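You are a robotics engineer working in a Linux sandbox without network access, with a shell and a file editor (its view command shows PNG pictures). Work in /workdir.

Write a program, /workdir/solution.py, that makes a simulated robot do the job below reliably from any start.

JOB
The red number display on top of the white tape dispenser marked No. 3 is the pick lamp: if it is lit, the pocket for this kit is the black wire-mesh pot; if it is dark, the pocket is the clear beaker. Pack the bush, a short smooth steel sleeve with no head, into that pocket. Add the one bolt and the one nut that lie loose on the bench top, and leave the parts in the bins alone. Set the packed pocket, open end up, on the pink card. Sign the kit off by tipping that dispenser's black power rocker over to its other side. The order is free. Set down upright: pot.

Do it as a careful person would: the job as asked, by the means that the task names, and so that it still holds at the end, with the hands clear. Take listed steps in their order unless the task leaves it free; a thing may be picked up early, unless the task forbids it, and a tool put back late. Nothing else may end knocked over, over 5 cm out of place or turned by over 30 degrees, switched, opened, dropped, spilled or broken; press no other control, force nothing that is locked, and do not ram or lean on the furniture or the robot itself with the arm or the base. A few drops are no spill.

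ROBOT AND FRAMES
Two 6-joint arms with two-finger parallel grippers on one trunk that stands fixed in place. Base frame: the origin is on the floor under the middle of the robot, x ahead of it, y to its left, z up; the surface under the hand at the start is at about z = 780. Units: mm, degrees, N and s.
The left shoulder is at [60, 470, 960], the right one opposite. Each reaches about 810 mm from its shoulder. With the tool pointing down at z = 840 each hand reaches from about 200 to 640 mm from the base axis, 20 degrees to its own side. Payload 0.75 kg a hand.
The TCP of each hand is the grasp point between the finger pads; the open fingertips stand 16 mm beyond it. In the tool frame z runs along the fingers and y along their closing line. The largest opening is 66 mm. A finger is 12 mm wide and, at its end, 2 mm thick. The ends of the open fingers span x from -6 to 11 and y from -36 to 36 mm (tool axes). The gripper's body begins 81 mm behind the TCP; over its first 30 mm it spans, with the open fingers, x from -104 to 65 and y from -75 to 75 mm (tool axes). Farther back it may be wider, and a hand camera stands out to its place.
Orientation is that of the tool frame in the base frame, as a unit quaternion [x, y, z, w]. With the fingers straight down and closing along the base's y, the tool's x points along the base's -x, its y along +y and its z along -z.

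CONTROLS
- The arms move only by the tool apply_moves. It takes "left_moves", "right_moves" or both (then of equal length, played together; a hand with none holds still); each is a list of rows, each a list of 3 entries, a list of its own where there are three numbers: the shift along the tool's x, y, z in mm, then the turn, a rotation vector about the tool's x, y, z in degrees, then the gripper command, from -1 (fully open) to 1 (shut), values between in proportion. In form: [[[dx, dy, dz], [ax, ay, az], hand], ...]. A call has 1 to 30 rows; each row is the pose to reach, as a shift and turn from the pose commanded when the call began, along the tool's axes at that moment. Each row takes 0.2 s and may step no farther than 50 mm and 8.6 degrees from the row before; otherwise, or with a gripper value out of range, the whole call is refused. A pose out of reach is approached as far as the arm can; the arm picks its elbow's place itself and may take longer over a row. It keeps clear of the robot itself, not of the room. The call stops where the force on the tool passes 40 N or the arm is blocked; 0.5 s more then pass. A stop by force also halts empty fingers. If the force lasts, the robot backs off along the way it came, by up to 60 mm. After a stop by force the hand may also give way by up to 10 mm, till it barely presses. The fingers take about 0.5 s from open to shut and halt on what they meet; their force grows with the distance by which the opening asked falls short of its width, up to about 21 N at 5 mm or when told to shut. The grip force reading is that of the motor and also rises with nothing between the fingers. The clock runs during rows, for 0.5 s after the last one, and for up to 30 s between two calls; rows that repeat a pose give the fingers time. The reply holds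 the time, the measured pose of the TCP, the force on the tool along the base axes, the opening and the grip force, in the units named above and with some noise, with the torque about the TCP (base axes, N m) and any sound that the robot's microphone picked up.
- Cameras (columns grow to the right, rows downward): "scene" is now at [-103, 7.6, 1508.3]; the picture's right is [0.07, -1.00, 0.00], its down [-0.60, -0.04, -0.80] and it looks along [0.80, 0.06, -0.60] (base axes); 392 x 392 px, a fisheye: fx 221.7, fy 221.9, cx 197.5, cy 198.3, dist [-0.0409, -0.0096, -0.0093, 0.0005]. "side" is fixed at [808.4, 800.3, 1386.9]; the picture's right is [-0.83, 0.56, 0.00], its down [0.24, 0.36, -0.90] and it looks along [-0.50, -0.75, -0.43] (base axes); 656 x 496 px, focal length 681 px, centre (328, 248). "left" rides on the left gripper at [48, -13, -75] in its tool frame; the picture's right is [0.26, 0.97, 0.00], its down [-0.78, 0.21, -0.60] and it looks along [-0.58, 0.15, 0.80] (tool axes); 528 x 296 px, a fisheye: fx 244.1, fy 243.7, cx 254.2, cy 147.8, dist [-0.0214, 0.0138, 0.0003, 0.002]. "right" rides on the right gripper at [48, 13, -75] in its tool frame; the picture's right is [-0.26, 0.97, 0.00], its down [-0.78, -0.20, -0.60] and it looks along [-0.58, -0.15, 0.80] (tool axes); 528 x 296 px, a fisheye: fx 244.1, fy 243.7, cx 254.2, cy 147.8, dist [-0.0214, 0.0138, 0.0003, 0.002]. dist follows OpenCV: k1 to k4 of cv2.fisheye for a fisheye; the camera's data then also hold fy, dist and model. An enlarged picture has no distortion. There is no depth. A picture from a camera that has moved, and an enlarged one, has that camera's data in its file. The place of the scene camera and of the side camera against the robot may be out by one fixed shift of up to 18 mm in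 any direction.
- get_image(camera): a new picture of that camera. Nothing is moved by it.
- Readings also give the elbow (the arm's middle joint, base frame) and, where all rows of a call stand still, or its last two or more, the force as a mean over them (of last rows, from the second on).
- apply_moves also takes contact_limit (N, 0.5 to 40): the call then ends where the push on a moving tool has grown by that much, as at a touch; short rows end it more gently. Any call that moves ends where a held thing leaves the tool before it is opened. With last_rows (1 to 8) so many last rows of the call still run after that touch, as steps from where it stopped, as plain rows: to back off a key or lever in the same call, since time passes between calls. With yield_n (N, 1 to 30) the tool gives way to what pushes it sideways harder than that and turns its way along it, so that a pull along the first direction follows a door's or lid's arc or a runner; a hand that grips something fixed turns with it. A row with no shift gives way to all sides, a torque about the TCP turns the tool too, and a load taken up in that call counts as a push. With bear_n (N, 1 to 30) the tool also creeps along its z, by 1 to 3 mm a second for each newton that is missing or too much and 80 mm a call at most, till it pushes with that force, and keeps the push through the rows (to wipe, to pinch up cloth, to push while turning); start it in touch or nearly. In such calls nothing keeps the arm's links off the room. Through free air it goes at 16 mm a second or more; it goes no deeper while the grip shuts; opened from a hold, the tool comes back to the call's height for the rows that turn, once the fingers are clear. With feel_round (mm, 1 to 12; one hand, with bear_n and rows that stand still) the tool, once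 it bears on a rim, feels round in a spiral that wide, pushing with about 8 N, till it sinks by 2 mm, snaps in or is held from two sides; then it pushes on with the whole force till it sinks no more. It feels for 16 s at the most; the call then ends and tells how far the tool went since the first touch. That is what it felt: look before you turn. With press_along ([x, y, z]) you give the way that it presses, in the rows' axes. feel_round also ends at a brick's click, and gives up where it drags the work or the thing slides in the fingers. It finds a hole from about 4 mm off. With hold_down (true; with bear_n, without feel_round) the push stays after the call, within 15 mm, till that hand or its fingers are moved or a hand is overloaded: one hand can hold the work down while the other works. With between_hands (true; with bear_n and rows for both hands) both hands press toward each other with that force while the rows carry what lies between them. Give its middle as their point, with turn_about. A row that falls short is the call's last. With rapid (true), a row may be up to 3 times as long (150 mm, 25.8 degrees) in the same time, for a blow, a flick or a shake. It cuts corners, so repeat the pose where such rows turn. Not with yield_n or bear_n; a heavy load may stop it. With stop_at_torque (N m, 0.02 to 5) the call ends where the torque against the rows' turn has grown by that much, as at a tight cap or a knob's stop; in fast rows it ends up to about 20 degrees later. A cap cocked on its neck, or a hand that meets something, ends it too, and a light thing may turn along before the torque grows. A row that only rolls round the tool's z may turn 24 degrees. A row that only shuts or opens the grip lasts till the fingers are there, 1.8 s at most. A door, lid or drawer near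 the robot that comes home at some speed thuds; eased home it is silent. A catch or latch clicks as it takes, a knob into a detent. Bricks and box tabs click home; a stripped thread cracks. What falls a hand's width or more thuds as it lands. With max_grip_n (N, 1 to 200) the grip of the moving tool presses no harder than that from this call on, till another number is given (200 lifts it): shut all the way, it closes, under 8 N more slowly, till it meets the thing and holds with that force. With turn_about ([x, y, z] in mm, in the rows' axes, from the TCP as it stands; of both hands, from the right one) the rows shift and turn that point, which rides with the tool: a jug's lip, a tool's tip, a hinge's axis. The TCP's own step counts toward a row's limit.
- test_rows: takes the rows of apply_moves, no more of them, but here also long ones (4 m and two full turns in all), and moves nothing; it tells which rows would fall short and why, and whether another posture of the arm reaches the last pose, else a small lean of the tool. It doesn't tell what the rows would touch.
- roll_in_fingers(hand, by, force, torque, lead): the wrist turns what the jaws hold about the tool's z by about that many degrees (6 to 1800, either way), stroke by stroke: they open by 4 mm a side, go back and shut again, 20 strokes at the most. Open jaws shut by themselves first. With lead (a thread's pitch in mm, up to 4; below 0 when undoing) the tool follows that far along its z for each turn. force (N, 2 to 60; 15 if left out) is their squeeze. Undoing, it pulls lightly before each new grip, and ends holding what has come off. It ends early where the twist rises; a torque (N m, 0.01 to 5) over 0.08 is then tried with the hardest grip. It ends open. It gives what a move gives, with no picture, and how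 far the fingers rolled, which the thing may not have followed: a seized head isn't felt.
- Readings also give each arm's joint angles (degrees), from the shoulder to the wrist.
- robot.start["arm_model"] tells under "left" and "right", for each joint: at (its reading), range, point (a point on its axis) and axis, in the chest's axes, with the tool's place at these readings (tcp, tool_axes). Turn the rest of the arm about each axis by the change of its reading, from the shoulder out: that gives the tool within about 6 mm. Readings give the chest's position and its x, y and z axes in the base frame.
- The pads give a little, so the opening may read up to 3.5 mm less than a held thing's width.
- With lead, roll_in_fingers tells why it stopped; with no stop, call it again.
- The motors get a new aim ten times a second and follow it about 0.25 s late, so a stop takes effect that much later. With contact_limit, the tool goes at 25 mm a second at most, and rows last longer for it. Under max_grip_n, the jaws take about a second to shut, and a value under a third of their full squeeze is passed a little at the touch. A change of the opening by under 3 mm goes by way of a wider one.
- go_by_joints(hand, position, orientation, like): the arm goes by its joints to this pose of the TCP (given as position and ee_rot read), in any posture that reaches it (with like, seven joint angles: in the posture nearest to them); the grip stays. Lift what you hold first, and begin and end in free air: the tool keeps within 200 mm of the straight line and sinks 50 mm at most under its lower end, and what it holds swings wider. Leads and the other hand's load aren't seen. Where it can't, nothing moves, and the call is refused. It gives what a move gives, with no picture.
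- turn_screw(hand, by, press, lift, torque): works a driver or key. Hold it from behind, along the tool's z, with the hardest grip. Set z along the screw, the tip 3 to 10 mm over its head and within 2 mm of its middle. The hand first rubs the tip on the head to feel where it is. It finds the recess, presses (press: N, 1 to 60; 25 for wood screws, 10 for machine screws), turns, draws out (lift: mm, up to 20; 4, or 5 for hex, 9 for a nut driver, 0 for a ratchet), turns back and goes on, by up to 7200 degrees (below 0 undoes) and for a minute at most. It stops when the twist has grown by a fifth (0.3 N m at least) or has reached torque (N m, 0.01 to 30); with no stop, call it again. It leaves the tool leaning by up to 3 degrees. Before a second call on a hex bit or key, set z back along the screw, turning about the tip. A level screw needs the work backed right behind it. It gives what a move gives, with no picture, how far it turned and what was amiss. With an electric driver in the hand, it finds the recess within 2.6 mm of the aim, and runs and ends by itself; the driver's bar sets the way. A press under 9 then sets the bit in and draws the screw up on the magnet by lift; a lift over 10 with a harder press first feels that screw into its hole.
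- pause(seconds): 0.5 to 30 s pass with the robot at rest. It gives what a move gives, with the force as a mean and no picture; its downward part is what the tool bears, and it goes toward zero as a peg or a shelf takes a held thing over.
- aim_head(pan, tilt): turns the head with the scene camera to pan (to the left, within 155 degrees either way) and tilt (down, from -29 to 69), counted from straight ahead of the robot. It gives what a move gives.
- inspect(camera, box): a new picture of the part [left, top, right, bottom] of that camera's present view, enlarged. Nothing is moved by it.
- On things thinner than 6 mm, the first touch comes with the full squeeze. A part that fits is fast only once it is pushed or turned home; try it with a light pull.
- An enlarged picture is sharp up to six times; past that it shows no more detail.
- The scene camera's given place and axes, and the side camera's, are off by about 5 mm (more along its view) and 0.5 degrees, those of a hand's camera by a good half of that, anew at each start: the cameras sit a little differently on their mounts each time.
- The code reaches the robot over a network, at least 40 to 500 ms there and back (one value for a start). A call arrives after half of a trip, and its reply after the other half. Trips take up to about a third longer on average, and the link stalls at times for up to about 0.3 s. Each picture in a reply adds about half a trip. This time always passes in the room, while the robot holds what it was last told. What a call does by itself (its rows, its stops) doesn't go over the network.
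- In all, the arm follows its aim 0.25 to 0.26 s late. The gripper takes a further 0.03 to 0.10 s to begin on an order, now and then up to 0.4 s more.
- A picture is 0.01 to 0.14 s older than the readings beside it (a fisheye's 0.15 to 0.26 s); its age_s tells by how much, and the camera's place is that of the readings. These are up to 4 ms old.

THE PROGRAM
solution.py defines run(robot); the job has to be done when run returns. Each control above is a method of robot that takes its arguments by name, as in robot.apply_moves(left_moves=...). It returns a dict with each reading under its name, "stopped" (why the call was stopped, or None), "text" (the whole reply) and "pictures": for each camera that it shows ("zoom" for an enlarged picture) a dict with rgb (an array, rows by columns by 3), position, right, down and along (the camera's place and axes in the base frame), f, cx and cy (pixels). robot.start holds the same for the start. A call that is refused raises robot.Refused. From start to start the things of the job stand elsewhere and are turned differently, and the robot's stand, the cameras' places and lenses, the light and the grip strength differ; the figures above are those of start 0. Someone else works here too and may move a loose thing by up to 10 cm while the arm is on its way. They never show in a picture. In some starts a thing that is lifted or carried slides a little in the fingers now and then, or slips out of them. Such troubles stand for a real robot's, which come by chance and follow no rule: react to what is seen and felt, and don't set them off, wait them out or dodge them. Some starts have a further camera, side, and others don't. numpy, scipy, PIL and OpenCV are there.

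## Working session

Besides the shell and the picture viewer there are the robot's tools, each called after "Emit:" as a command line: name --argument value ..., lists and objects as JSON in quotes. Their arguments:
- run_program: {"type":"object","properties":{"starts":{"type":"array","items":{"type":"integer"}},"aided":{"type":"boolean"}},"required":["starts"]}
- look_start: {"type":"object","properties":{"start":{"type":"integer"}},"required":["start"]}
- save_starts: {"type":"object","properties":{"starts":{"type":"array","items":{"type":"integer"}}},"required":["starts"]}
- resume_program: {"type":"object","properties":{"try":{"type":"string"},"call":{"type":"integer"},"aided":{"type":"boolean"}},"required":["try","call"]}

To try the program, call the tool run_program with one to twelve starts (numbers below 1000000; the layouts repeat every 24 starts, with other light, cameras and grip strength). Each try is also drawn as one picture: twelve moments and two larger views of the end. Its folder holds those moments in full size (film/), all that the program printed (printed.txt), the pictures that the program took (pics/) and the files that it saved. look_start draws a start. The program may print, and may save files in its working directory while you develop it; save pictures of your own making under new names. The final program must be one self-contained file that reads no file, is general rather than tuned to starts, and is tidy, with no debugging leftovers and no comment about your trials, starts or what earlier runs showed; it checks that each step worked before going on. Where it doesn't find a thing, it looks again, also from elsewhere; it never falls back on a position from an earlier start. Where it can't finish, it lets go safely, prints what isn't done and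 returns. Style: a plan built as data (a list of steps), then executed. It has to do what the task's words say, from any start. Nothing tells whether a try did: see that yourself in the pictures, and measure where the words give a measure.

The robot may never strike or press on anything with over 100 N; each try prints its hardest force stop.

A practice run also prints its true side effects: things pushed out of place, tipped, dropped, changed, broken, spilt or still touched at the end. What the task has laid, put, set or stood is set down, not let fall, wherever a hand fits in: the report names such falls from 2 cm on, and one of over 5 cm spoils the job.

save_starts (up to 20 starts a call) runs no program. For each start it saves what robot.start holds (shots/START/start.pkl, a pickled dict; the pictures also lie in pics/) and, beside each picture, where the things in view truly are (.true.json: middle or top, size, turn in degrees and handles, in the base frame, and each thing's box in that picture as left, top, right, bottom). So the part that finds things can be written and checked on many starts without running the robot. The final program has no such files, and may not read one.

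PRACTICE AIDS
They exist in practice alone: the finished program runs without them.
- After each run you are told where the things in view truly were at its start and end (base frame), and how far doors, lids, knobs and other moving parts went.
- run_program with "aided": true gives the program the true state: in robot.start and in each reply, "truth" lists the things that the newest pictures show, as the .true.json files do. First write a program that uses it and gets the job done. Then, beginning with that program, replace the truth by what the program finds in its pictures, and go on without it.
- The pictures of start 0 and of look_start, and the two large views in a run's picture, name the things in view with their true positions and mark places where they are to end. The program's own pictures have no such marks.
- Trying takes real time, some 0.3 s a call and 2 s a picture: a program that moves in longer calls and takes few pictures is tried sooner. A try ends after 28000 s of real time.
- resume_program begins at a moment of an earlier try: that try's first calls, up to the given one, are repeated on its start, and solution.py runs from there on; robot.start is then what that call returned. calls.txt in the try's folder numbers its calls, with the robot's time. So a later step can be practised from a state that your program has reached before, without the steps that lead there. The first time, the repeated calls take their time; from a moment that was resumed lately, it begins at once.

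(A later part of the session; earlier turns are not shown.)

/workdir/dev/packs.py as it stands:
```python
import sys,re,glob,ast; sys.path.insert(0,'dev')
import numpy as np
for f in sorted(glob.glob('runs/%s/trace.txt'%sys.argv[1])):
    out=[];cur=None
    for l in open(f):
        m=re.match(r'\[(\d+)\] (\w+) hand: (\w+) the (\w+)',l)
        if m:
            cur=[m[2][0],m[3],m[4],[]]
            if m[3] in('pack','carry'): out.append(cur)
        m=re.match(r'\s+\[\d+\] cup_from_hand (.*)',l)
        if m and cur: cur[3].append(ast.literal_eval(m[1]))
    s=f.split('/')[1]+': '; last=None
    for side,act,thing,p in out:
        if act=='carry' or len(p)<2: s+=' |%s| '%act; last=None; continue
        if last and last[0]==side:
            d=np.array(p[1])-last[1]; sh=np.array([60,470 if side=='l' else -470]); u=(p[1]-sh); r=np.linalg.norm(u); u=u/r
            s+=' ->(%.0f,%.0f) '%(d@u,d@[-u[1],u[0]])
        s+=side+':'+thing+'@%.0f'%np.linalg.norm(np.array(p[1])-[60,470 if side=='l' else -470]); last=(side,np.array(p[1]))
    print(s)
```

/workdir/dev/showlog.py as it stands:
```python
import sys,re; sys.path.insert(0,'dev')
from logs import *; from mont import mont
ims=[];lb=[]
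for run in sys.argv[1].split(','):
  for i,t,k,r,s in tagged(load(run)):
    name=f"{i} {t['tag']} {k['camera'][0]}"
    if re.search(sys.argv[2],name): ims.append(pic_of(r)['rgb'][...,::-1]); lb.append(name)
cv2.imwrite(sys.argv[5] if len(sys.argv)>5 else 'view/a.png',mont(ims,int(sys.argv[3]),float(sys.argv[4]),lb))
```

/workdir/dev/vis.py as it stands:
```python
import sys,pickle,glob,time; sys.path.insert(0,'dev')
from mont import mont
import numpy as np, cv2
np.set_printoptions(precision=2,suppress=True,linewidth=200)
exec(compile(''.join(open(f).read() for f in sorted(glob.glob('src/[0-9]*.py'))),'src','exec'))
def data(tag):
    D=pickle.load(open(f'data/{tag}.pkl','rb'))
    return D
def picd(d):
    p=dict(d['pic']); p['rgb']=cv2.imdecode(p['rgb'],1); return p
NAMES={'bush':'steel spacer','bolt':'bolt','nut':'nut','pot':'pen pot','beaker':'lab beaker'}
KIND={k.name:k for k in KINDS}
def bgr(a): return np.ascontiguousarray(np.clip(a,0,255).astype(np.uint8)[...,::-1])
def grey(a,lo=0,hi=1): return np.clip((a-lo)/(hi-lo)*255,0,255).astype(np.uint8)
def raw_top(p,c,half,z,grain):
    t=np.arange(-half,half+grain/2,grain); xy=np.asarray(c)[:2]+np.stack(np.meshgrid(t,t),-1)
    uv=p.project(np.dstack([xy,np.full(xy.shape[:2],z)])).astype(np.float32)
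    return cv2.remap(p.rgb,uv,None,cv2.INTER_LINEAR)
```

Emit:
run_program --starts '[56,59,60,61,62]'

```text
start 56: the program ran to its end; ended at 392 s after 221 calls; force stops 0; side effects: none; picture: runs/019_start56/film.png
truly, at the start (base frame, mm): steel spacer middle [372.0, -213.0, 785.0], turned 90.0 degrees; pen pot middle [461.0, 11.0, 829.0], turned 84.0 degrees; bolt middle [351.0, -21.0, 789.0], turned -118.0 degrees; nut middle [543.0, -120.0, 784.0], turned 37.0 degrees; index card middle [362.0, 167.0, 781.0], turned 76.0 degrees; third dispenser power switch middle [698.0, 229.0, 939.0], turned to 7.0 degrees (shut -7.0, open 7.0)
truly, at the end (base frame, mm): steel spacer middle [378.0, 149.0, 791.0], turned -137.0 degrees; pen pot middle [361.0, 160.0, 831.0], turned 93.0 degrees; bolt middle [351.0, 155.0, 795.0], turned -93.0 degrees; nut middle [374.0, 182.0, 790.0], turned 26.0 degrees; index card middle [362.0, 167.0, 781.0], turned 76.0 degrees; third dispenser power switch middle [698.0, 229.0, 939.0], turned to -7.0 degrees (shut -7.0, open 7.0); lab beaker middle [456.0, -328.0, 827.0], turned -90.0 degrees
truly, parts that move: third dispenser power switch turns from -7 (shut) to 7 (open) degrees: 7 at the start, -7 to 7 on the way, -7 at the end; third dispenser mode switch turns from -7 (shut) to 7 (open) degrees: -7 at the start, -7 to -7 on the way, -7 at the end; third dispenser long length key slides from 0 (shut) to 2 (open) mm: -0 at the start, -0 to -0 on the way, -0 at the end; third dispenser short length key slides from 0 (shut) to 2 (open) mm: -0 at the start, -0 to -0 on the way, -0 at the end; third dispenser reel hub turns from 0 (shut) to 360 (open) degrees: 0 at the start, 0 to 0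 on the way, -0 at the end; third dispenser tab length key slides from 0 (shut) to 2 (open) mm: -0 at the start, -0 to -0 on the way, -0 at the end; third dispenser feed key slides from 0 (shut) to 2 (open) mm: -0 at the start, -0 to -0 on the way, -0 at the end; pressure roller wheel turns from 0 (shut) to 360 (open) degrees: 1.3 at the start, 1.3 to 1.3 on the way, 1.3 at the end
[341] the kit is packed and signed off

start 59: the program ran to its end; ended at 544 s after 253 calls; force stops 0; side effects: none; picture: runs/019_start59/film.png
truly, at the start (base frame, mm): steel spacer middle [353.0, -275.0, 785.0], turned -38.0 degrees; pen pot middle [450.0, -69.0, 829.0], turned -67.0 degrees; bolt middle [413.0, -224.0, 789.0], turned 99.0 degrees; nut middle [520.0, -206.0, 784.0], turned 133.0 degrees; index card middle [402.0, 104.0, 781.0], turned 130.0 degrees; third dispenser power switch middle [698.0, 229.0, 939.0], turned to 7.0 degrees (shut -7.0, open 7.0)
truly, at the end (base frame, mm): steel spacer middle [415.0, 95.0, 791.0], turned 75.0 degrees; pen pot middle [396.0, 98.0, 831.0], turned -59.0 degrees; bolt middle [400.0, 102.0, 794.0], turned 71.0 degrees; nut middle [390.0, 117.0, 790.0], turned 127.0 degrees; index card middle [402.0, 104.0, 781.0], turned 130.0 degrees; third dispenser power switch middle [698.0, 229.0, 939.0], turned to -7.0 degrees (shut -7.0, open 7.0); lab beaker middle [493.0, -375.0, 827.0], turned -90.0 degrees
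truly, parts that move: third dispenser power switch turns from -7 (shut) to 7 (open) degrees: 7 at the start, -7 to 7 on the way, -7 at the end; pressure roller wheel turns from 0 (shut) to 360 (open) degrees: 1.3 at the start, 1.3 to 1.3 on the way, 1.3 at the end; third dispenser mode switch turns from -7 (shut) to 7 (open) degrees: -7 at the start, -7 to -7 on the way, -7 at the end; third dispenser reel hub turns from 0 (shut) to 360 (open) degrees: 0 at the start, 0 to 0 on the way, 0 at the end; third dispenser long length key slides from 0 (shut) to 2 (open) mm: -0 at the start, -0 to -0 on the way, -0 at the end; third dispenser short length key slides from 0 (shut) to 2 (open) mm: -0 at the start, -0 to -0 on the way, -0 at the end; third dispenser tab length key slides from 0 (shut) to 2 (open) mm: -0 at the start, -0 to -0 on the way, -0 at the end; third dispenser feed key slides from 0 (shut) to 2 (open) mm: -0 at the start, -0 to -0 on the way, -0 at the end
[112] setback: the right arm was stopped: stopped in row 6 (right hand): the held thing left the tool; the commanded pose is now the measured one
[180] setback: the right arm was stopped: stopped in row 6 (right hand): the held thing left the tool; the commanded pose is now the measured one
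[383] the kit is packed and signed off

start 60: the program ran to its end; ended at 365 s after 195 calls; force stops 0; side effects: none; picture: runs/019_start60/film.png
truly, at the start (base frame, mm): steel spacer middle [391.0, -229.0, 785.0], turned -125.0 degrees; pen pot middle [448.0, -94.0, 829.0], turned -23.0 degrees; bolt middle [329.0, -115.0, 789.0], turned 48.0 degrees; nut middle [323.0, -279.0, 784.0], turned -8.0 degrees; index card middle [285.0, 71.0, 781.0], turned 72.0 degrees; third dispenser power switch middle [648.0, 179.0, 939.0], turned to 7.0 degrees (shut -7.0, open 7.0); third dispenser long length key middle [648.0, 97.0, 936.0], slid to -0.0 (shut 0.0, open 2.0); third dispenser short length key middle [648.0, 116.0, 936.0], slid to -0.0 (shut 0.0, open 2.0); third dispenser mode switch middle [648.0, 42.0, 939.0], turned to -7.0 degrees (shut -7.0, open 7.0); third dispenser tab length key middle [648.0, 135.0, 936.0], slid to -0.0 (shut 0.0, open 2.0); third dispenser feed key middle [648.0, 154.0, 936.0], slid to -0.0 (shut 0.0, open 2.0)
truly, at the end (base frame, mm): steel spacer middle [263.0, 70.0, 791.0], turned 56.0 degrees; pen pot middle [284.0, 74.0, 831.0], turned -3.0 degrees; bolt middle [283.0, 72.0, 795.0], turned 66.0 degrees; nut middle [300.0, 54.0, 790.0], turned 37.0 degrees; index card middle [285.0, 70.0, 781.0], turned 72.0 degrees; third dispenser power switch middle [648.0, 179.0, 939.0], turned to -7.0 degrees (shut -7.0, open 7.0); lab beaker middle [485.0, -378.0, 827.0], turned -90.0 degrees
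truly, parts that move: third dispenser power switch turns from -7 (shut) to 7 (open) degrees: 7 at the start, -7 to 7 on the way, -7 at the end; third dispenser long length key slides from 0 (shut) to 2 (open) mm: -0 at the start, -0 to -0 on the way, -0 at the end; third dispenser short length key slides from 0 (shut) to 2 (open) mm: -0 at the start, -0 to -0 on the way, -0 at the end; third dispenser mode switch turns from -7 (shut) to 7 (open) degrees: -7 at the start, -7 to -7 on the way, -7 at the end; third dispenser tab length key slides from 0 (shut) to 2 (open) mm: -0 at the start, -0 to -0 on the way, -0 at the end; third dispenser feed key slides from 0 (shut) to 2 (open) mm: -0 at the start, -0 to -0 on the way, -0 at the end; pressure roller wheel turns from 0 (shut) to 360 (open) degrees: 1.3 at the start, 1.3 to 1.3 on the way, 1.3 at the end; third dispenser reel hub turns from 0 (shut) to 360 (open) degrees: 0 at the start, 0 to 0 on the way, -0 at the end
[38] setback: the bolt is not where it was seen
[304] the kit is packed and signed off

start 61: the program ran to its end; ended at 278 s after 165 calls; force stops 0; side effects: none; picture: runs/019_start61/film.png
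truly, at the start (base frame, mm): steel spacer middle [267.0, -228.0, 785.0], turned 153.0 degrees; pen pot middle [405.0, -201.0, 829.0], turned -97.0 degrees; bolt middle [332.0, -56.0, 789.0], turned 20.0 degrees; nut middle [374.0, -272.0, 784.0], turned 114.0 degrees; index card middle [304.0, 79.0, 781.0], turned -82.0 degrees; third dispenser power switch middle [648.0, 229.0, 939.0], turned to 7.0 degrees (shut -7.0, open 7.0); third dispenser mode switch middle [648.0, 92.0, 939.0], turned to -7.0 degrees (shut -7.0, open 7.0); third dispenser tab length key middle [648.0, 185.0, 936.0], slid to -0.0 (shut 0.0, open 2.0); third dispenser feed key middle [648.0, 204.0, 936.0], slid to -0.0 (shut 0.0, open 2.0)
truly, at the end (base frame, mm): steel spacer middle [313.0, 63.0, 791.0], turned 5.0 degrees; pen pot middle [303.0, 82.0, 831.0], turned -67.0 degrees; bolt middle [288.0, 84.0, 793.0], turned 89.0 degrees; nut middle [331.0, 91.0, 794.0], turned 103.0 degrees; index card middle [303.0, 78.0, 781.0], turned -82.0 degrees; third dispenser power switch middle [648.0, 229.0, 939.0], turned to -7.0 degrees (shut -7.0, open 7.0); lab beaker middle [443.0, -409.0, 827.0], turned -90.0 degrees
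truly, parts that move: third dispenser power switch turns from -7 (shut) to 7 (open) degrees: 7 at the start, -7 to 7 on the way, -7 at the end; third dispenser mode switch turns from -7 (shut) to 7 (open) degrees: -7 at the start, -7 to -7 on the way, -7 at the end; third dispenser tab length key slides from 0 (shut) to 2 (open) mm: -0 at the start, -0 to -0 on the way, -0 at the end; third dispenser feed key slides from 0 (shut) to 2 (open) mm: -0 at the start, -0 to -0 on the way, -0 at the end; pressure roller wheel turns from 0 (shut) to 360 (open) degrees: 1.3 at the start, 1.3 to 1.3 on the way, 1.3 at the end; third dispenser reel hub turns from 0 (shut) to 360 (open) degrees: 0 at the start, 0 to 0 on the way, -0 at the end; third dispenser long length key slides from 0 (shut) to 2 (open) mm: -0 at the start, -0 to -0 on the way, -0 at the end; third dispenser short length key slides from 0 (shut) to 2 (open) mm: -0 at the start, -0 to -0 on the way, -0 at the end
[264] the kit is packed and signed off

start 62: the program ran to its end; ended at 303 s after 174 calls; force stops 0; side effects: none; picture: runs/019_start62/film.png
truly, at the start (base frame, mm): steel spacer middle [281.0, 94.0, 785.0], turned -77.0 degrees; pen pot middle [423.0, 32.0, 829.0], turned 179.0 degrees; bolt middle [286.0, 172.0, 789.0], turned 91.0 degrees; nut middle [354.0, -120.0, 784.0], turned -83.0 degrees; index card middle [387.0, 241.0, 781.0], turned -134.0 degrees; third dispenser power switch middle [648.0, 279.0, 939.0], turned to 7.0 degrees (shut -7.0, open 7.0); third dispenser short length key middle [648.0, 216.0, 936.0], slid to -0.0 (shut 0.0, open 2.0); third dispenser long length key middle [648.0, 197.0, 936.0], slid to -0.0 (shut 0.0, open 2.0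); third dispenser tab length key middle [648.0, 235.0, 936.0], slid to -0.0 (shut 0.0, open 2.0); third dispenser feed key middle [648.0, 254.0, 936.0], slid to -0.0 (shut 0.0, open 2.0); third dispenser mode switch middle [648.0, 142.0, 939.0], turned to -7.0 degrees (shut -7.0, open 7.0)
truly, at the end (base frame, mm): steel spacer middle [384.0, 257.0, 791.0], turned 22.0 degrees; pen pot middle [382.0, 240.0, 831.0], turned -170.0 degrees; bolt middle [373.0, 222.0, 814.0], turned 73.0 degrees; nut middle [382.0, 235.0, 794.0], turned 151.0 degrees; index card middle [386.0, 242.0, 781.0], turned -133.0 degrees; third dispenser power switch middle [648.0, 279.0, 939.0], turned to -7.0 degrees (shut -7.0, open 7.0)
truly, parts that move: third dispenser power switch turns from -7 (shut) to 7 (open) degrees: 7 at the start, -7 to 7 on the way, -7 at the end; third dispenser short length key slides from 0 (shut) to 2 (open) mm: -0 at the start, -0 to -0 on the way, -0 at the end; third dispenser long length key slides from 0 (shut) to 2 (open) mm: -0 at the start, -0 to -0 on the way, -0 at the end; third dispenser tab length key slides from 0 (shut) to 2 (open) mm: -0 at the start, -0 to -0 on the way, -0 at the end; third dispenser feed key slides from 0 (shut) to 2 (open) mm: -0 at the start, -0 to -0 on the way, -0 at the end; third dispenser mode switch turns from -7 (shut) to 7 (open) degrees: -7 at the start, -7 to -7 on the way, -7 at the end; third dispenser reel hub turns from 0 (shut) to 360 (open) degrees: 0 at the start, 0 to 0 on the way, -0 at the end; pressure roller wheel turns from 0 (shut) to 360 (open) degrees: 1.3 at the start, 1.3 to 1.3 on the way, 1.3 at the end
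[273] the kit is packed and signed off
```

Emit:
run_program --starts '[63,65,66,67,68]'

```text
start 63: the program ran to its end; ended at 327 s after 188 calls; force stops 0; side effects: none; picture: runs/020_start63/film.png
truly, at the start (base frame, mm): steel spacer middle [314.0, -240.0, 785.0], turned -17.0 degrees; pen pot middle [450.0, 10.0, 829.0], turned 2.0 degrees; bolt middle [272.0, -142.0, 789.0], turned 121.0 degrees; nut middle [472.0, -186.0, 784.0], turned -127.0 degrees; index card middle [313.0, 141.0, 781.0], turned 165.0 degrees; third dispenser power switch middle [648.0, 329.0, 939.0], turned to 7.0 degrees (shut -7.0, open 7.0); third dispenser mode switch middle [648.0, 192.0, 939.0], turned to -7.0 degrees (shut -7.0, open 7.0); third dispenser long length key middle [648.0, 247.0, 936.0], slid to -0.0 (shut 0.0, open 2.0); third dispenser short length key middle [648.0, 266.0, 936.0], slid to -0.0 (shut 0.0, open 2.0); third dispenser tab length key middle [648.0, 285.0, 936.0], slid to -0.0 (shut 0.0, open 2.0); third dispenser feed key middle [648.0, 304.0, 936.0], slid to -0.0 (shut 0.0, open 2.0); lab beaker middle [443.0, -350.0, 827.0], turned -90.0 degrees
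truly, at the end (base frame, mm): steel spacer middle [332.0, 130.0, 791.0], turned 70.0 degrees; pen pot middle [309.0, 133.0, 831.0], turned -7.0 degrees; bolt middle [310.0, 126.0, 801.0], turned 60.0 degrees; nut middle [308.0, 133.0, 790.0], turned -110.0 degrees; index card middle [313.0, 141.0, 781.0], turned 165.0 degrees; third dispenser power switch middle [648.0, 329.0, 939.0], turned to -7.0 degrees (shut -7.0, open 7.0); lab beaker middle [443.0, -350.0, 827.0], turned -90.0 degrees; third dispenser feed key middle [648.0, 304.0, 936.0], slid to -0.0 (shut 0.0, open 2.0); third dispenser tab length key middle [648.0, 285.0, 936.0], slid to -0.0 (shut 0.0, open 2.0)
truly, parts that move: third dispenser power switch turns from -7 (shut) to 7 (open) degrees: 7 at the start, -7 to 7 on the way, -7 at the end; third dispenser mode switch turns from -7 (shut) to 7 (open) degrees: -7 at the start, -7 to -7 on the way, -7 at the end; third dispenser long length key slides from 0 (shut) to 2 (open) mm: -0 at the start, -0 to -0 on the way, -0 at the end; third dispenser short length key slides from 0 (shut) to 2 (open) mm: -0 at the start, -0 to -0 on the way, -0 at the end; third dispenser tab length key slides from 0 (shut) to 2 (open) mm: -0 at the start, -0 to -0 on the way, -0 at the end; third dispenser feed key slides from 0 (shut) to 2 (open) mm: -0 at the start, -0 to -0 on the way, -0 at the end; third dispenser reel hub turns from 0 (shut) to 360 (open) degrees: 0 at the start, 0 to 0 on the way, -0 at the end; pressure roller wheel turns from 0 (shut) to 360 (open) degrees: 1.3 at the start, 1.3 to 1.3 on the way, 1.3 at the end
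[296] the kit is packed and signed off

start 65: the program ran to its end; ended at 419 s after 224 calls; force stops 0; side effects: none; picture: runs/020_start65/film.png
truly, at the start (base frame, mm): steel spacer middle [269.0, -294.0, 785.0], turned -73.0 degrees; pen pot middle [398.0, -196.0, 829.0], turned 80.0 degrees; bolt middle [248.0, -213.0, 789.0], turned 81.0 degrees; nut middle [446.0, -288.0, 784.0], turned 79.0 degrees; index card middle [317.0, -2.0, 781.0], turned -35.0 degrees; third dispenser power switch middle [648.0, 279.0, 939.0], turned to 7.0 degrees (shut -7.0, open 7.0)
truly, at the end (base frame, mm): steel spacer middle [333.0, -6.0, 791.0], turned 85.0 degrees; pen pot middle [321.0, 3.0, 831.0], turned 101.0 degrees; bolt middle [318.0, 3.0, 794.0], turned 70.0 degrees; nut middle [326.0, 3.0, 801.0], turned -131.0 degrees; index card middle [317.0, -2.0, 781.0], turned -35.0 degrees; third dispenser power switch middle [648.0, 279.0, 939.0], turned to -7.0 degrees (shut -7.0, open 7.0); lab beaker middle [443.0, -462.0, 827.0], turned -90.0 degrees
truly, parts that move: third dispenser power switch turns from -7 (shut) to 7 (open) degrees: 7 at the start, -7 to 7 on the way, -7 at the end; pressure roller wheel turns from 0 (shut) to 360 (open) degrees: 1.3 at the start, 1.3 to 1.3 on the way, 1.3 at the end; third dispenser mode switch turns from -7 (shut) to 7 (open) degrees: -7 at the start, -7 to -7 on the way, -7 at the end; third dispenser reel hub turns from 0 (shut) to 360 (open) degrees: 0 at the start, 0 to 0 on the way, -0 at the end; third dispenser long length key slides from 0 (shut) to 2 (open) mm: -0 at the start, -0 to -0 on the way, -0 at the end; third dispenser short length key slides from 0 (shut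) to 2 (open) mm: -0 at the start, -0 to -0 on the way, -0 at the end; third dispenser tab length key slides from 0 (shut) to 2 (open) mm: -0 at the start, -0 to -0 on the way, -0 at the end; third dispenser feed key slides from 0 (shut) to 2 (open) mm: -0 at the start, -0 to -0 on the way, -0 at the end
[282] setback: the nut does not show in the pot
[375] the kit is packed and signed off

start 66: the program ran to its end; ended at 409 s after 191 calls; force stops 0; side effects: none; picture: runs/020_start66/film.png
truly, at the start (base frame, mm): steel spacer middle [436.0, -75.0, 785.0], turned -65.0 degrees; pen pot middle [455.0, 35.0, 829.0], turned 43.0 degrees; bolt middle [315.0, 161.0, 789.0], turned -7.0 degrees; nut middle [358.0, 92.0, 784.0], turned -136.0 degrees; index card middle [298.0, 275.0, 781.0], turned 98.0 degrees; third dispenser power switch middle [648.0, 329.0, 939.0], turned to 7.0 degrees (shut -7.0, open 7.0); third dispenser tab length key middle [648.0, 285.0, 936.0], slid to -0.0 (shut 0.0, open 2.0); third dispenser short length key middle [648.0, 266.0, 936.0], slid to -0.0 (shut 0.0, open 2.0); third dispenser feed key middle [648.0, 304.0, 936.0], slid to -0.0 (shut 0.0, open 2.0); third dispenser long length key middle [648.0, 247.0, 936.0], slid to -0.0 (shut 0.0, open 2.0); third dispenser mode switch middle [648.0, 192.0, 939.0], turned to -7.0 degrees (shut -7.0, open 7.0)
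truly, at the end (base frame, mm): steel spacer middle [323.0, 278.0, 792.0], turned -67.0 degrees; pen pot middle [297.0, 268.0, 831.0], turned 33.0 degrees; bolt middle [287.0, 260.0, 795.0], turned -52.0 degrees; nut middle [300.0, 267.0, 790.0], turned -103.0 degrees; index card middle [298.0, 274.0, 781.0], turned 97.0 degrees; third dispenser power switch middle [648.0, 329.0, 939.0], turned to -7.0 degrees (shut -7.0, open 7.0); third dispenser feed key middle [648.0, 304.0, 936.0], slid to -0.0 (shut 0.0, open 2.0); third dispenser tab length key middle [648.0, 285.0, 936.0], slid to -0.0 (shut 0.0, open 2.0)
truly, parts that move: third dispenser power switch turns from -7 (shut) to 7 (open) degrees: 7 at the start, -7 to 7 on the way, -7 at the end; third dispenser tab length key slides from 0 (shut) to 2 (open) mm: -0 at the start, -0 to -0 on the way, -0 at the end; third dispenser short length key slides from 0 (shut) to 2 (open) mm: -0 at the start, -0 to -0 on the way, -0 at the end; third dispenser feed key slides from 0 (shut) to 2 (open) mm: -0 at the start, -0 to -0 on the way, -0 at the end; third dispenser long length key slides from 0 (shut) to 2 (open) mm: -0 at the start, -0 to -0 on the way, -0 at the end; third dispenser mode switch turns from -7 (shut) to 7 (open) degrees: -7 at the start, -7 to -7 on the way, -7 at the end; third dispenser reel hub turns from 0 (shut) to 360 (open) degrees: 0 at the start, 0 to 0 on the way, -0 at the end; pressure roller wheel turns from 0 (shut) to 360 (open) degrees: 1.3 at the start, 1.3 to 1.3 on the way, 1.3 at the end
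[39] setback: the pot is not where it was seen
[301] the kit is packed and signed off

start 67: the program ran to its end; ended at 549 s after 275 calls; force stops 0; side effects: none; picture: runs/020_start67/film.png
truly, at the start (base frame, mm): steel spacer middle [348.0, -180.0, 785.0], turned -55.0 degrees; pen pot middle [471.0, -98.0, 829.0], turned -87.0 degrees; bolt middle [335.0, -104.0, 789.0], turned -149.0 degrees; nut middle [369.0, -390.0, 784.0], turned 65.0 degrees; index card middle [363.0, 77.0, 781.0], turned 146.0 degrees; third dispenser power switch middle [648.0, 329.0, 939.0], turned to 7.0 degrees (shut -7.0, open 7.0); third dispenser mode switch middle [648.0, 192.0, 939.0], turned to -7.0 degrees (shut -7.0, open 7.0)
truly, at the end (base frame, mm): steel spacer middle [342.0, 92.0, 791.0], turned -130.0 degrees; pen pot middle [360.0, 76.0, 831.0], turned -64.0 degrees; bolt middle [368.0, 80.0, 793.0], turned -93.0 degrees; nut middle [349.0, 64.0, 790.0], turned 159.0 degrees; index card middle [363.0, 77.0, 781.0], turned 146.0 degrees; third dispenser power switch middle [648.0, 329.0, 939.0], turned to -7.0 degrees (shut -7.0, open 7.0); lab beaker middle [443.0, -400.0, 827.0], turned -90.0 degrees; third dispenser feed key middle [648.0, 304.0, 936.0], slid to -0.0 (shut 0.0, open 2.0)
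truly, parts that move: third dispenser power switch turns from -7 (shut) to 7 (open) degrees: 7 at the start, -7 to 7 on the way, -7 at the end; third dispenser mode switch turns from -7 (shut) to 7 (open) degrees: -7 at the start, -7 to -7 on the way, -7 at the end; third dispenser feed key slides from 0 (shut) to 2 (open) mm: -0 at the start, -0 to -0 on the way, -0 at the end; third dispenser tab length key slides from 0 (shut) to 2 (open) mm: -0 at the start, -0 to -0 on the way, -0 at the end; pressure roller wheel turns from 0 (shut) to 360 (open) degrees: 1.3 at the start, 1.3 to 1.3 on the way, 1.3 at the end; third dispenser reel hub turns from 0 (shut) to 360 (open) degrees: 0 at the start, 0 to 0 on the way, -0 at the end; third dispenser long length key slides from 0 (shut) to 2 (open) mm: -0 at the start, -0 to -0 on the way, -0 at the end; third dispenser roller knob turns from -70 (shut) to 70 (open) degrees: 70 at the start, 70 to 70 on the way, 70 at the end
[40] setback: the pot is not where it was seen
[412] the kit is packed and signed off

start 68: the program ran to its end; ended at 313 s after 175 calls; force stops 0; side effects: none; picture: runs/020_start68/film.png
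truly, at the start (base frame, mm): steel spacer middle [263.0, -131.0, 785.0], turned -70.0 degrees; pen pot middle [436.0, 36.0, 829.0], turned -5.0 degrees; bolt middle [318.0, 86.0, 789.0], turned -119.0 degrees; nut middle [320.0, -132.0, 784.0], turned 139.0 degrees; index card middle [313.0, 219.0, 781.0], turned -63.0 degrees; third dispenser power switch middle [648.0, 329.0, 939.0], turned to 7.0 degrees (shut -7.0, open 7.0); third dispenser mode switch middle [648.0, 192.0, 939.0], turned to -7.0 degrees (shut -7.0, open 7.0); third dispenser long length key middle [648.0, 247.0, 936.0], slid to -0.0 (shut 0.0, open 2.0); third dispenser short length key middle [648.0, 266.0, 936.0], slid to -0.0 (shut 0.0, open 2.0); third dispenser tab length key middle [648.0, 285.0, 936.0], slid to -0.0 (shut 0.0, open 2.0); third dispenser feed key middle [648.0, 304.0, 936.0], slid to -0.0 (shut 0.0, open 2.0)
truly, at the end (base frame, mm): steel spacer middle [327.0, 232.0, 796.0], turned -161.0 degrees; pen pot middle [318.0, 213.0, 831.0], turned 1.0 degrees; bolt middle [322.0, 211.0, 795.0], turned -43.0 degrees; nut middle [295.0, 203.0, 794.0], turned -93.0 degrees; index card middle [313.0, 219.0, 781.0], turned -63.0 degrees; third dispenser power switch middle [648.0, 329.0, 939.0], turned to -7.0 degrees (shut -7.0, open 7.0); third dispenser feed key middle [648.0, 304.0, 936.0], slid to -0.0 (shut 0.0, open 2.0); third dispenser tab length key middle [648.0, 285.0, 936.0], slid to -0.0 (shut 0.0, open 2.0)
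truly, parts that move: third dispenser power switch turns from -7 (shut) to 7 (open) degrees: 7 at the start, -7 to 7 on the way, -7 at the end; third dispenser mode switch turns from -7 (shut) to 7 (open) degrees: -7 at the start, -7 to -7 on the way, -7 at the end; third dispenser long length key slides from 0 (shut) to 2 (open) mm: -0 at the start, -0 to -0 on the way, -0 at the end; third dispenser short length key slides from 0 (shut) to 2 (open) mm: -0 at the start, -0 to -0 on the way, -0 at the end; third dispenser tab length key slides from 0 (shut) to 2 (open) mm: -0 at the start, -0 to -0 on the way, -0 at the end; third dispenser feed key slides from 0 (shut) to 2 (open) mm: -0 at the start, -0 to -0 on the way, -0 at the end; third dispenser reel hub turns from 0 (shut) to 360 (open) degrees: 0 at the start, 0 to 0 on the way, -0 at the end; pressure roller wheel turns from 0 (shut) to 360 (open) degrees: 1.3 at the start, 1.3 to 1.3 on the way, 1.3 at the end
[276] the kit is packed and signed off
```

View /workdir/runs/019_start62/film.png

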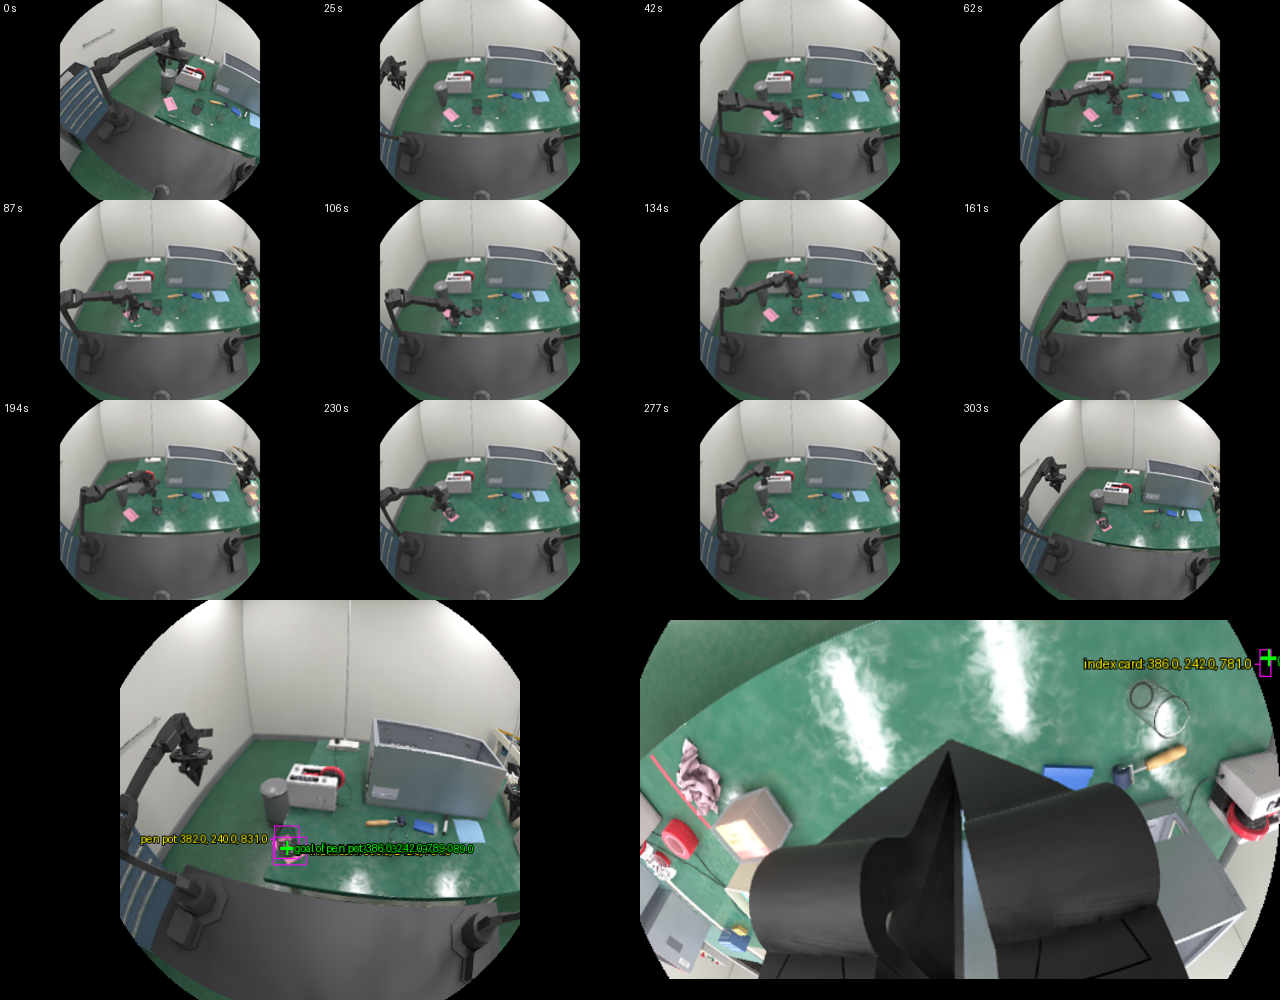

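```bash
cd /workdir; for r in 020_start65 020_start67; do echo == $r; grep -vE "mouth_seen|rocker_seen|mount_error|calibrate|part_from|cup_from" runs/$r/trace.txt | cut -c1-330 | sed 's/, 0.0, / /g'; done; python3 dev/packs.py '0[12][09]_*' | tail -10; for r in runs/019* runs/020*; do echo $r $(grep -c "tip the" $r/trace.txt) $(grep rocker_from $r/trace.txt | sed 's/.*\], //; s/\]//' | tr '\n' ' ') $(grep way_to $r/trace.txt | cut -d' ' -f6-); done
```

```text
== 020_start65
   [25] survey [250.0, 649.0, [669.0, 276.0], True, {'card': [[336.0, -4.0], 144.0, 0.98], 'pot': [[417.0, -201.0] 0.38], 'beaker': [[457.0, -468.0] 0.36], 'nut': [[463.7, -293.7], -10.81, 0.45], 'bolt': [[264.0, -216.4], 82.07, 0.36]}]
[26] right hand: seek the bush
   [30] things_from_hand {'card': [[336.0, -4.0], 144.0, 0.98], 'pot': [[406.0, -188.1] 0.38], 'beaker': [[457.0, -468.0] 0.36], 'nut': [[452.7, -285.1], 15.14, 0.74], 'bolt': [[264.0, -216.4], 82.07, 0.36]}
[31] right hand: seek the bush
   [35] things_from_hand {'card': [[336.0, -4.0], 144.0, 0.98], 'pot': [[417.0, -201.0] 0.38], 'beaker': [[450.9, -467.9] 0.39], 'nut': [[463.7, -293.7], -10.81, 0.45], 'bolt': [[264.0, -216.4], 82.07, 0.36]}
[36] right hand: seek the bush
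   [40] things_from_hand {'card': [[324.0, 12.0], 144.0, 0.9], 'pot': [[417.0, -201.0] 0.38], 'beaker': [[457.0, -468.0] 0.36], 'nut': [[463.7, -293.7], -10.81, 0.45], 'bolt': [[264.0, -216.4], 82.07, 0.36]}
[41] right hand: seek the bush
   [45] things_from_hand {'card': [[340.5, 4.0], 144.0, 0.37], 'pot': [[417.0, -201.0] 0.38], 'beaker': [[457.0, -468.0] 0.36], 'nut': [[463.7, -293.7], -10.81, 0.45], 'bolt': [[264.0, -216.4], 82.07, 0.36]}
[46] left hand: seek the bush
   [51] things_from_hand {'card': [[336.0, -4.0], 144.0, 0.98], 'pot': [[417.0, -201.0] 0.38], 'beaker': [[457.0, -468.0] 0.36], 'nut': [[463.7, -293.7], -10.81, 0.45], 'bolt': [[264.0, -216.4], 82.07, 0.36]}
[52] left hand: seek the bush
   [56] things_from_hand {'card': [[336.0, -4.0], 144.0, 0.98], 'pot': [[417.0, -201.0] 0.38], 'beaker': [[457.0, -468.0] 0.36], 'nut': [[463.7, -293.7], -10.81, 0.45], 'bolt': [[264.0, -216.4], 82.07, 0.36]}
[57] left hand: seek the bush
   [61] things_from_hand {'card': [[336.0, -4.0], 144.0, 0.98], 'pot': [[417.0, -201.0] 0.38], 'beaker': [[457.0, -468.0] 0.36], 'nut': [[463.7, -293.7], -10.81, 0.45], 'bolt': [[264.0, -216.4], 82.07, 0.36]}
[62] left hand: seek the bush
   [66] things_from_hand {'card': [[336.0, -4.0], 144.0, 0.98], 'pot': [[417.0, -201.0] 0.38], 'beaker': [[457.0, -468.0] 0.36], 'nut': [[463.7, -293.7], -10.81, 0.45], 'bolt': [[264.0, -216.4], 82.07, 0.36]}
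[67] left hand: seek the bush
   [71] things_from_hand {'card': [[336.0, -4.0], 144.0, 0.98], 'pot': [[417.0, -201.0] 0.38], 'beaker': [[457.0, -468.0] 0.36], 'nut': [[463.7, -293.7], -10.81, 0.45], 'bolt': [[264.0, -216.4], 82.07, 0.36]}
[72] left hand: seek the bush
   [76] things_from_hand {'card': [[336.0, -4.0], 144.0, 0.98], 'pot': [[417.0, -201.0] 0.38], 'beaker': [[457.0, -468.0] 0.36], 'nut': [[463.7, -293.7], -10.81, 0.45], 'bolt': [[264.0, -216.4], 82.07, 0.36]}
[77] left hand: seek the bush
   [81] things_from_hand {'card': [[336.0, -4.0], 144.0, 0.98], 'pot': [[417.0, -201.0] 0.38], 'beaker': [[457.0, -468.0] 0.36], 'nut': [[463.7, -293.7], -10.81, 0.45], 'bolt': [[264.0, -216.4], 82.07, 0.36]}
[82] right hand: seek the bush
   [87] things_from_hand {'card': [[336.0, -4.0], 144.0, 0.98], 'pot': [[402.0, -190.0] 0.33], 'beaker': [[457.0, -468.0] 0.36], 'nut': [[463.7, -293.7], -10.81, 0.45], 'bolt': [[253.4, -198.6], 80.0, 0.5]}
[88] right hand: seek the bush
   [92] things_from_hand {'card': [[336.0, -4.0], 144.0, 0.98], 'pot': [[404.5, -188.0] 0.39], 'beaker': [[457.0, -468.0] 0.36], 'nut': [[463.7, -293.7], -10.81, 0.45], 'bolt': [[264.0, -216.4], 82.07, 0.36]}
[93] right hand: seek the bush
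   [97] things_from_hand {'card': [[336.0, -4.0], 144.0, 0.98], 'pot': [[417.0, -201.0] 0.38], 'beaker': [[457.0, -468.0] 0.36], 'nut': [[463.7, -293.7], -10.81, 0.45], 'bolt': [[264.0, -216.4], 82.07, 0.36]}
[98] right hand: seek the bush
   [102] things_from_hand {'card': [[336.0, -4.0], 144.0, 0.98], 'pot': [[417.0, -201.0] 0.38], 'beaker': [[457.0, -468.0] 0.36], 'nut': [[463.7, -293.7], -10.81, 0.45], 'bolt': [[264.0, -216.4], 82.07, 0.36], 'bush': [[279.0, -289.0], -75.0, 0.58]}
   [114] survey [250.0, 650.0, [670.0, 277.0], True, {'card': [[336.0, -4.0], 144.0, 0.98], 'pot': [[417.0, -200.0] 0.37], 'beaker': [[457.0, -467.0] 0.35], 'nut': [[463.7, -292.0], 19.46, 0.46], 'bolt': [[264.0, -215.4], 82.07, 0.37], 'bush': [[279.0, -289.0], -75.0, 0.58]}]
[115] right hand: take the bolt
[145] right hand: pack the bolt
[167] right hand: check the bolt
   [176] steel_inside 795.52
[177] right hand: take the bush
[199] right hand: pack the bush
[220] right hand: check the bush
   [229] steel_inside 1368.96
[230] right hand: take the nut
[251] right hand: pack the nut
[271] right hand: check the nut
   [280] steel_inside 1322.24
[281] setback: the nut does not show in the pot
   [293] survey [250.0, 648.0, [668.0, 274.0], True, {'card': [[334.0, -6.0], 144.0, 0.98], 'pot': [[417.0, -202.0] 0.38], 'beaker': [[457.0, -469.0] 0.35]}]
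[294] right hand: carry the pot
   [320] foot_seen [[325.0, -41.0] 0.0]
   [321] way_to_card [0.0, 0.0]
   [331] stands_near [[340.0, -1.0], [[334.0, -6.0], 144.0, 0.45]]
[332] left hand: tip the rocker
   [341] rocker_from_hand [[650.3, 277.7, 951.7], 0.77]
   [346] rocker_from_hand [[650.7, 276.4, 945.6], 0.65]
   [352] rocker_from_hand [[650.8, 273.2, 940.6], 0.56]
   [357] rocker_from_hand [[652.2, 273.5, 940.6], 0.22]
   [373] survey [250.0, 649.0, [669.0, 276.0], False, {'card': [[334.0, -4.0], 144.0, 0.44], 'pot': [[335.0, 1.0] 0.39], 'beaker': [[457.0, -468.0] 0.35]}]
[374] the kit is packed and signed off
== 020_start67
   [26] survey [248.0, 656.0, [676.0, 357.0], True, {'card': [[380.0, 98.0], 148.0, 0.98], 'pot': [[493.0, -81.0] 0.4], 'beaker': [[461.0, -390.0] 0.36], 'nut': [[387.3, -379.3], 6.49, 0.57], 'bolt': [[352.3, -88.0], -148.28, 0.53], 'bush': [[365.9, -164.9], -50.0, 0.45]}]
[27] right hand: carry the pot
[39] setback: the pot is not where it was seen
   [53] survey [246.0, 653.0, [673.0, 356.0], True, {'card': [[378.0, 98.0], 148.0, 0.98], 'pot': [[454.0, -140.0] 0.42], 'beaker': [[459.0, -389.0] 0.36], 'bolt': [[350.0, -88.0], -148.28, 0.54], 'nut': [[385.3, -379.3], 6.49, 0.53], 'bush': [[363.6, -164.9], -52.5, 0.46]}]
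[54] right hand: take the nut
[75] right hand: pack the nut
[96] right hand: check the nut
   [105] steel_inside 362.24
[106] right hand: take the bolt
[128] right hand: pack the bolt
[149] right hand: check the bolt
   [158] steel_inside 893.44
[159] right hand: take the bush
[181] right hand: pack the bush
[202] right hand: check the bush
   [211] steel_inside 1561.6
[212] right hand: carry the pot
   [245] stands_near [[415.0, -137.0], [[267.0, -283.0] 0.0]]
[246] right hand: carry the pot
   [279] stands_near [[367.0, -135.0], [[217.0, -283.0] 0.0]]
[280] right hand: carry the pot
   [314] stands_near [[316.0, -133.0], [[167.0, -283.0] 0.0]]
   [325] survey [250.0, 659.0, [679.0, 357.0], True, {'card': [[382.0, 98.0], 144.0, 0.98], 'pot': [[321.0, -133.0] 0.41], 'beaker': [[463.0, -390.0] 0.35]}]
[326] left hand: carry the pot
   [354] foot_seen [[390.0, 101.0] 0.19]
   [355] way_to_card [-10.0, -5.0]
   [367] stands_near [[382.0, 96.0], [[382.0, 98.0], 144.0, 0.46]]
[368] left hand: tip the rocker
   [378] rocker_from_hand [[649.2, 320.0, 958.7], 0.69]
   [383] rocker_from_hand [[651.5, 317.2, 952.5], 0.66]
   [389] rocker_from_hand [[648.7, 316.2, 952.5], 0.55]
   [394] rocker_from_hand [[651.5, 318.3, 952.5], 0.21]
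   [410] survey [248.0, 656.0, [676.0, 358.0], False, {'card': [[380.0, 98.0], 148.0, 0.48], 'pot': [[380.0, 96.0] 0.38], 'beaker': [[461.0, -390.0] 0.36]}]
[411] the kit is packed and signed off
019_start56:  |carry| r:bush@543 ->(2,-0) r:bolt@545 ->(-1,0) r:nut@544 |carry|  |carry| 
019_start59: r:nut@555 |carry| r:bush@527 ->(-2,-0) r:bolt@525 |carry| 
019_start60: r:nut@544 ->(-5,2) r:bush@539 ->(2,-1) r:bolt@541 |carry| 
019_start61: r:bolt@434 ->(2,1) r:bush@436 ->(-0,-1) r:nut@435 |carry| 
019_start62: l:bush@562 ->(2,0) l:bolt@564 ->(-3,-1) l:nut@561 |carry| 
020_start63:  |carry| r:nut@499 ->(-1,-0) r:bush@498 ->(-1,0) r:bolt@497 |carry| 
020_start65: r:bolt@437 ->(0,0) r:bush@437 ->(4,-1) r:nut@441 |carry| 
020_start66:  |carry|  |carry| l:nut@308 ->(0,0) l:bolt@308 ->(0,0) l:bush@308
020_start67:  |carry| r:nut@485 ->(2,-0) r:bolt@487 ->(0,0) r:bush@487 |carry|  |carry|  |carry|  |carry| 
020_start68:  |carry| l:bolt@367 ->(1,0) l:bush@369 ->(-1,-0) l:nut@367
runs/019_start56 1 0.71 0.65 0.33 0.69 0.09 [-9.0, 2.0]
runs/019_start59 1 0.72 0.7 0.45 0.15 [-12.0, 5.0]
runs/019_start60 1 0.72 0.67 0.53 0.18 [-6.0, -8.0]
runs/019_start61 1 0.7 0.71 0.67 0.25 [1.0, -2.0]
runs/019_start62 1 0.71 0.7 0.65 0.24 [-9.0, 2.0]
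runs/020_start63 1 0.75 0.67 0.62 0.21 [3.0, 4.0]
runs/020_start65 1 0.77 0.65 0.56 0.22 [0.0, 0.0]
runs/020_start66 1 0.75 0.7 0.65 0.23 [7.0, -1.0]
runs/020_start67 1 0.69 0.66 0.55 0.21 [-10.0, -5.0]
runs/020_start68 1 0.72 0.66 0.59 0.23 [-4.0, 0.0]
```

```bash
cd /workdir; ls dev | tr '\n' ' '; grep -l "Planner(" dev/*.py; cat dev/logs.py dev/sv.py; python3 dev/showlog.py 020_start65 '^(1[5-9]|2[0-4]|100) ' 4 0.75
```

```text
arm0.py build.sh lib.py logs.py mem.py mkdata.py mont.py mover.py moves.py packs.py plantest.py probe3.py probe4.py probe5.py probe6.py shim.py showlog.py showpics.py stub.py sv.py sysid.py t1.py t10.py t11.py t12.py t13.py t14.py t15.py t16.py t17.py t18.py t19.py t2.py t20.py t21.py t22.py t23.py t24.py t25.py t26.py t27.py t28.py t3.py t4.py t5.py t6.py t7.py t8.py t9.py takes.py track.py vis.py dev/plantest.py
import pickle, cv2, numpy as np, glob, re
def load(run):
    if not run.startswith('runs'): run='runs/'+run
    return pickle.load(open(run+'/log.pkl','rb'))
def pic_of(r):
    p=dict(list(r['pictures'].values())[0]); p['rgb']=cv2.imdecode(p['rgb'],1); return p
def tagged(L):
    tag=None; state=None
    for i,(n,k,r) in enumerate(L):
        if n=='note': tag=k
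        elif 'left_position' in r: state=r
        if n in('get_image','inspect'): yield i,(tag or {'tag':''}),k,r,state
exec(open('dev/vis.py').read())
cv2.setNumThreads(1)
def surveys(first='011'):
    D=[d for d in data('tile') if d['run']>=first]; G=[]
    for d in D:
        if G and G[-1][-1]['run']==d['run'] and d['i']-G[-1][-1]['i']<=2: G[-1].append(d)
        else: G.append([d])
    return G
def C(T,n): return np.array(T[n]['centre'][:2])
class FakeArm:
    def __init__(s,d):
        s.side=d['cam']; st=d['state']; s.tcp=np.array(st[s.side+'_position']); s.axes=Rotation.from_quat(st[s.side+'_ee_rot']).as_matrix()
        s.opening=st[s.side+'_opening']; s.pose=np.r_[s.tcp+s.axes@TIP,0,0,0]
import os
ERR=pickle.load(open('data/err.pkl','rb')) if os.path.exists('data/err.pkl') else {}
def handpic(d):
    p=Picture(picd(d)); a=FakeArm(d); p.position-=a.axes@ERR.get((d['run'],d['cam']),np.zeros(3))
    for f in fingers_of(a,76,1.0): p.hide(f)
    return p,a
from logs import load,tagged,pic_of
def looks(run,tag):
    """yield (i,note,picture,fakearm,result,truth) for hand looks of a logged run"""
    L=load(run); err={}; T={}; cur=None; state=None; pic=None
    for i,(n,k,r) in enumerate(L):
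        T={**T,**{t['name']:t for t in r.get('truth',[])}}
        if 'left_position' in r: state=r
        if n=='note': cur=k
        if n in('get_image','inspect'): pic=(i,k['camera'],r)
        if n=='result' and k['name']=='mount_error': err[cur['args'][0]]=np.array(k['value'])
        if n=='result' and k['name']==tag:
            p=Picture(pic_of(pic[2])); a=None
            if pic[1] in err:
                a=FakeArm({'cam':pic[1],'state':state}); p.position-=a.axes@err[pic[1]]
                for f in fingers_of(a,76,1.0): p.hide(f)
            yield pic[0],cur,p,a,k['value'],T
```

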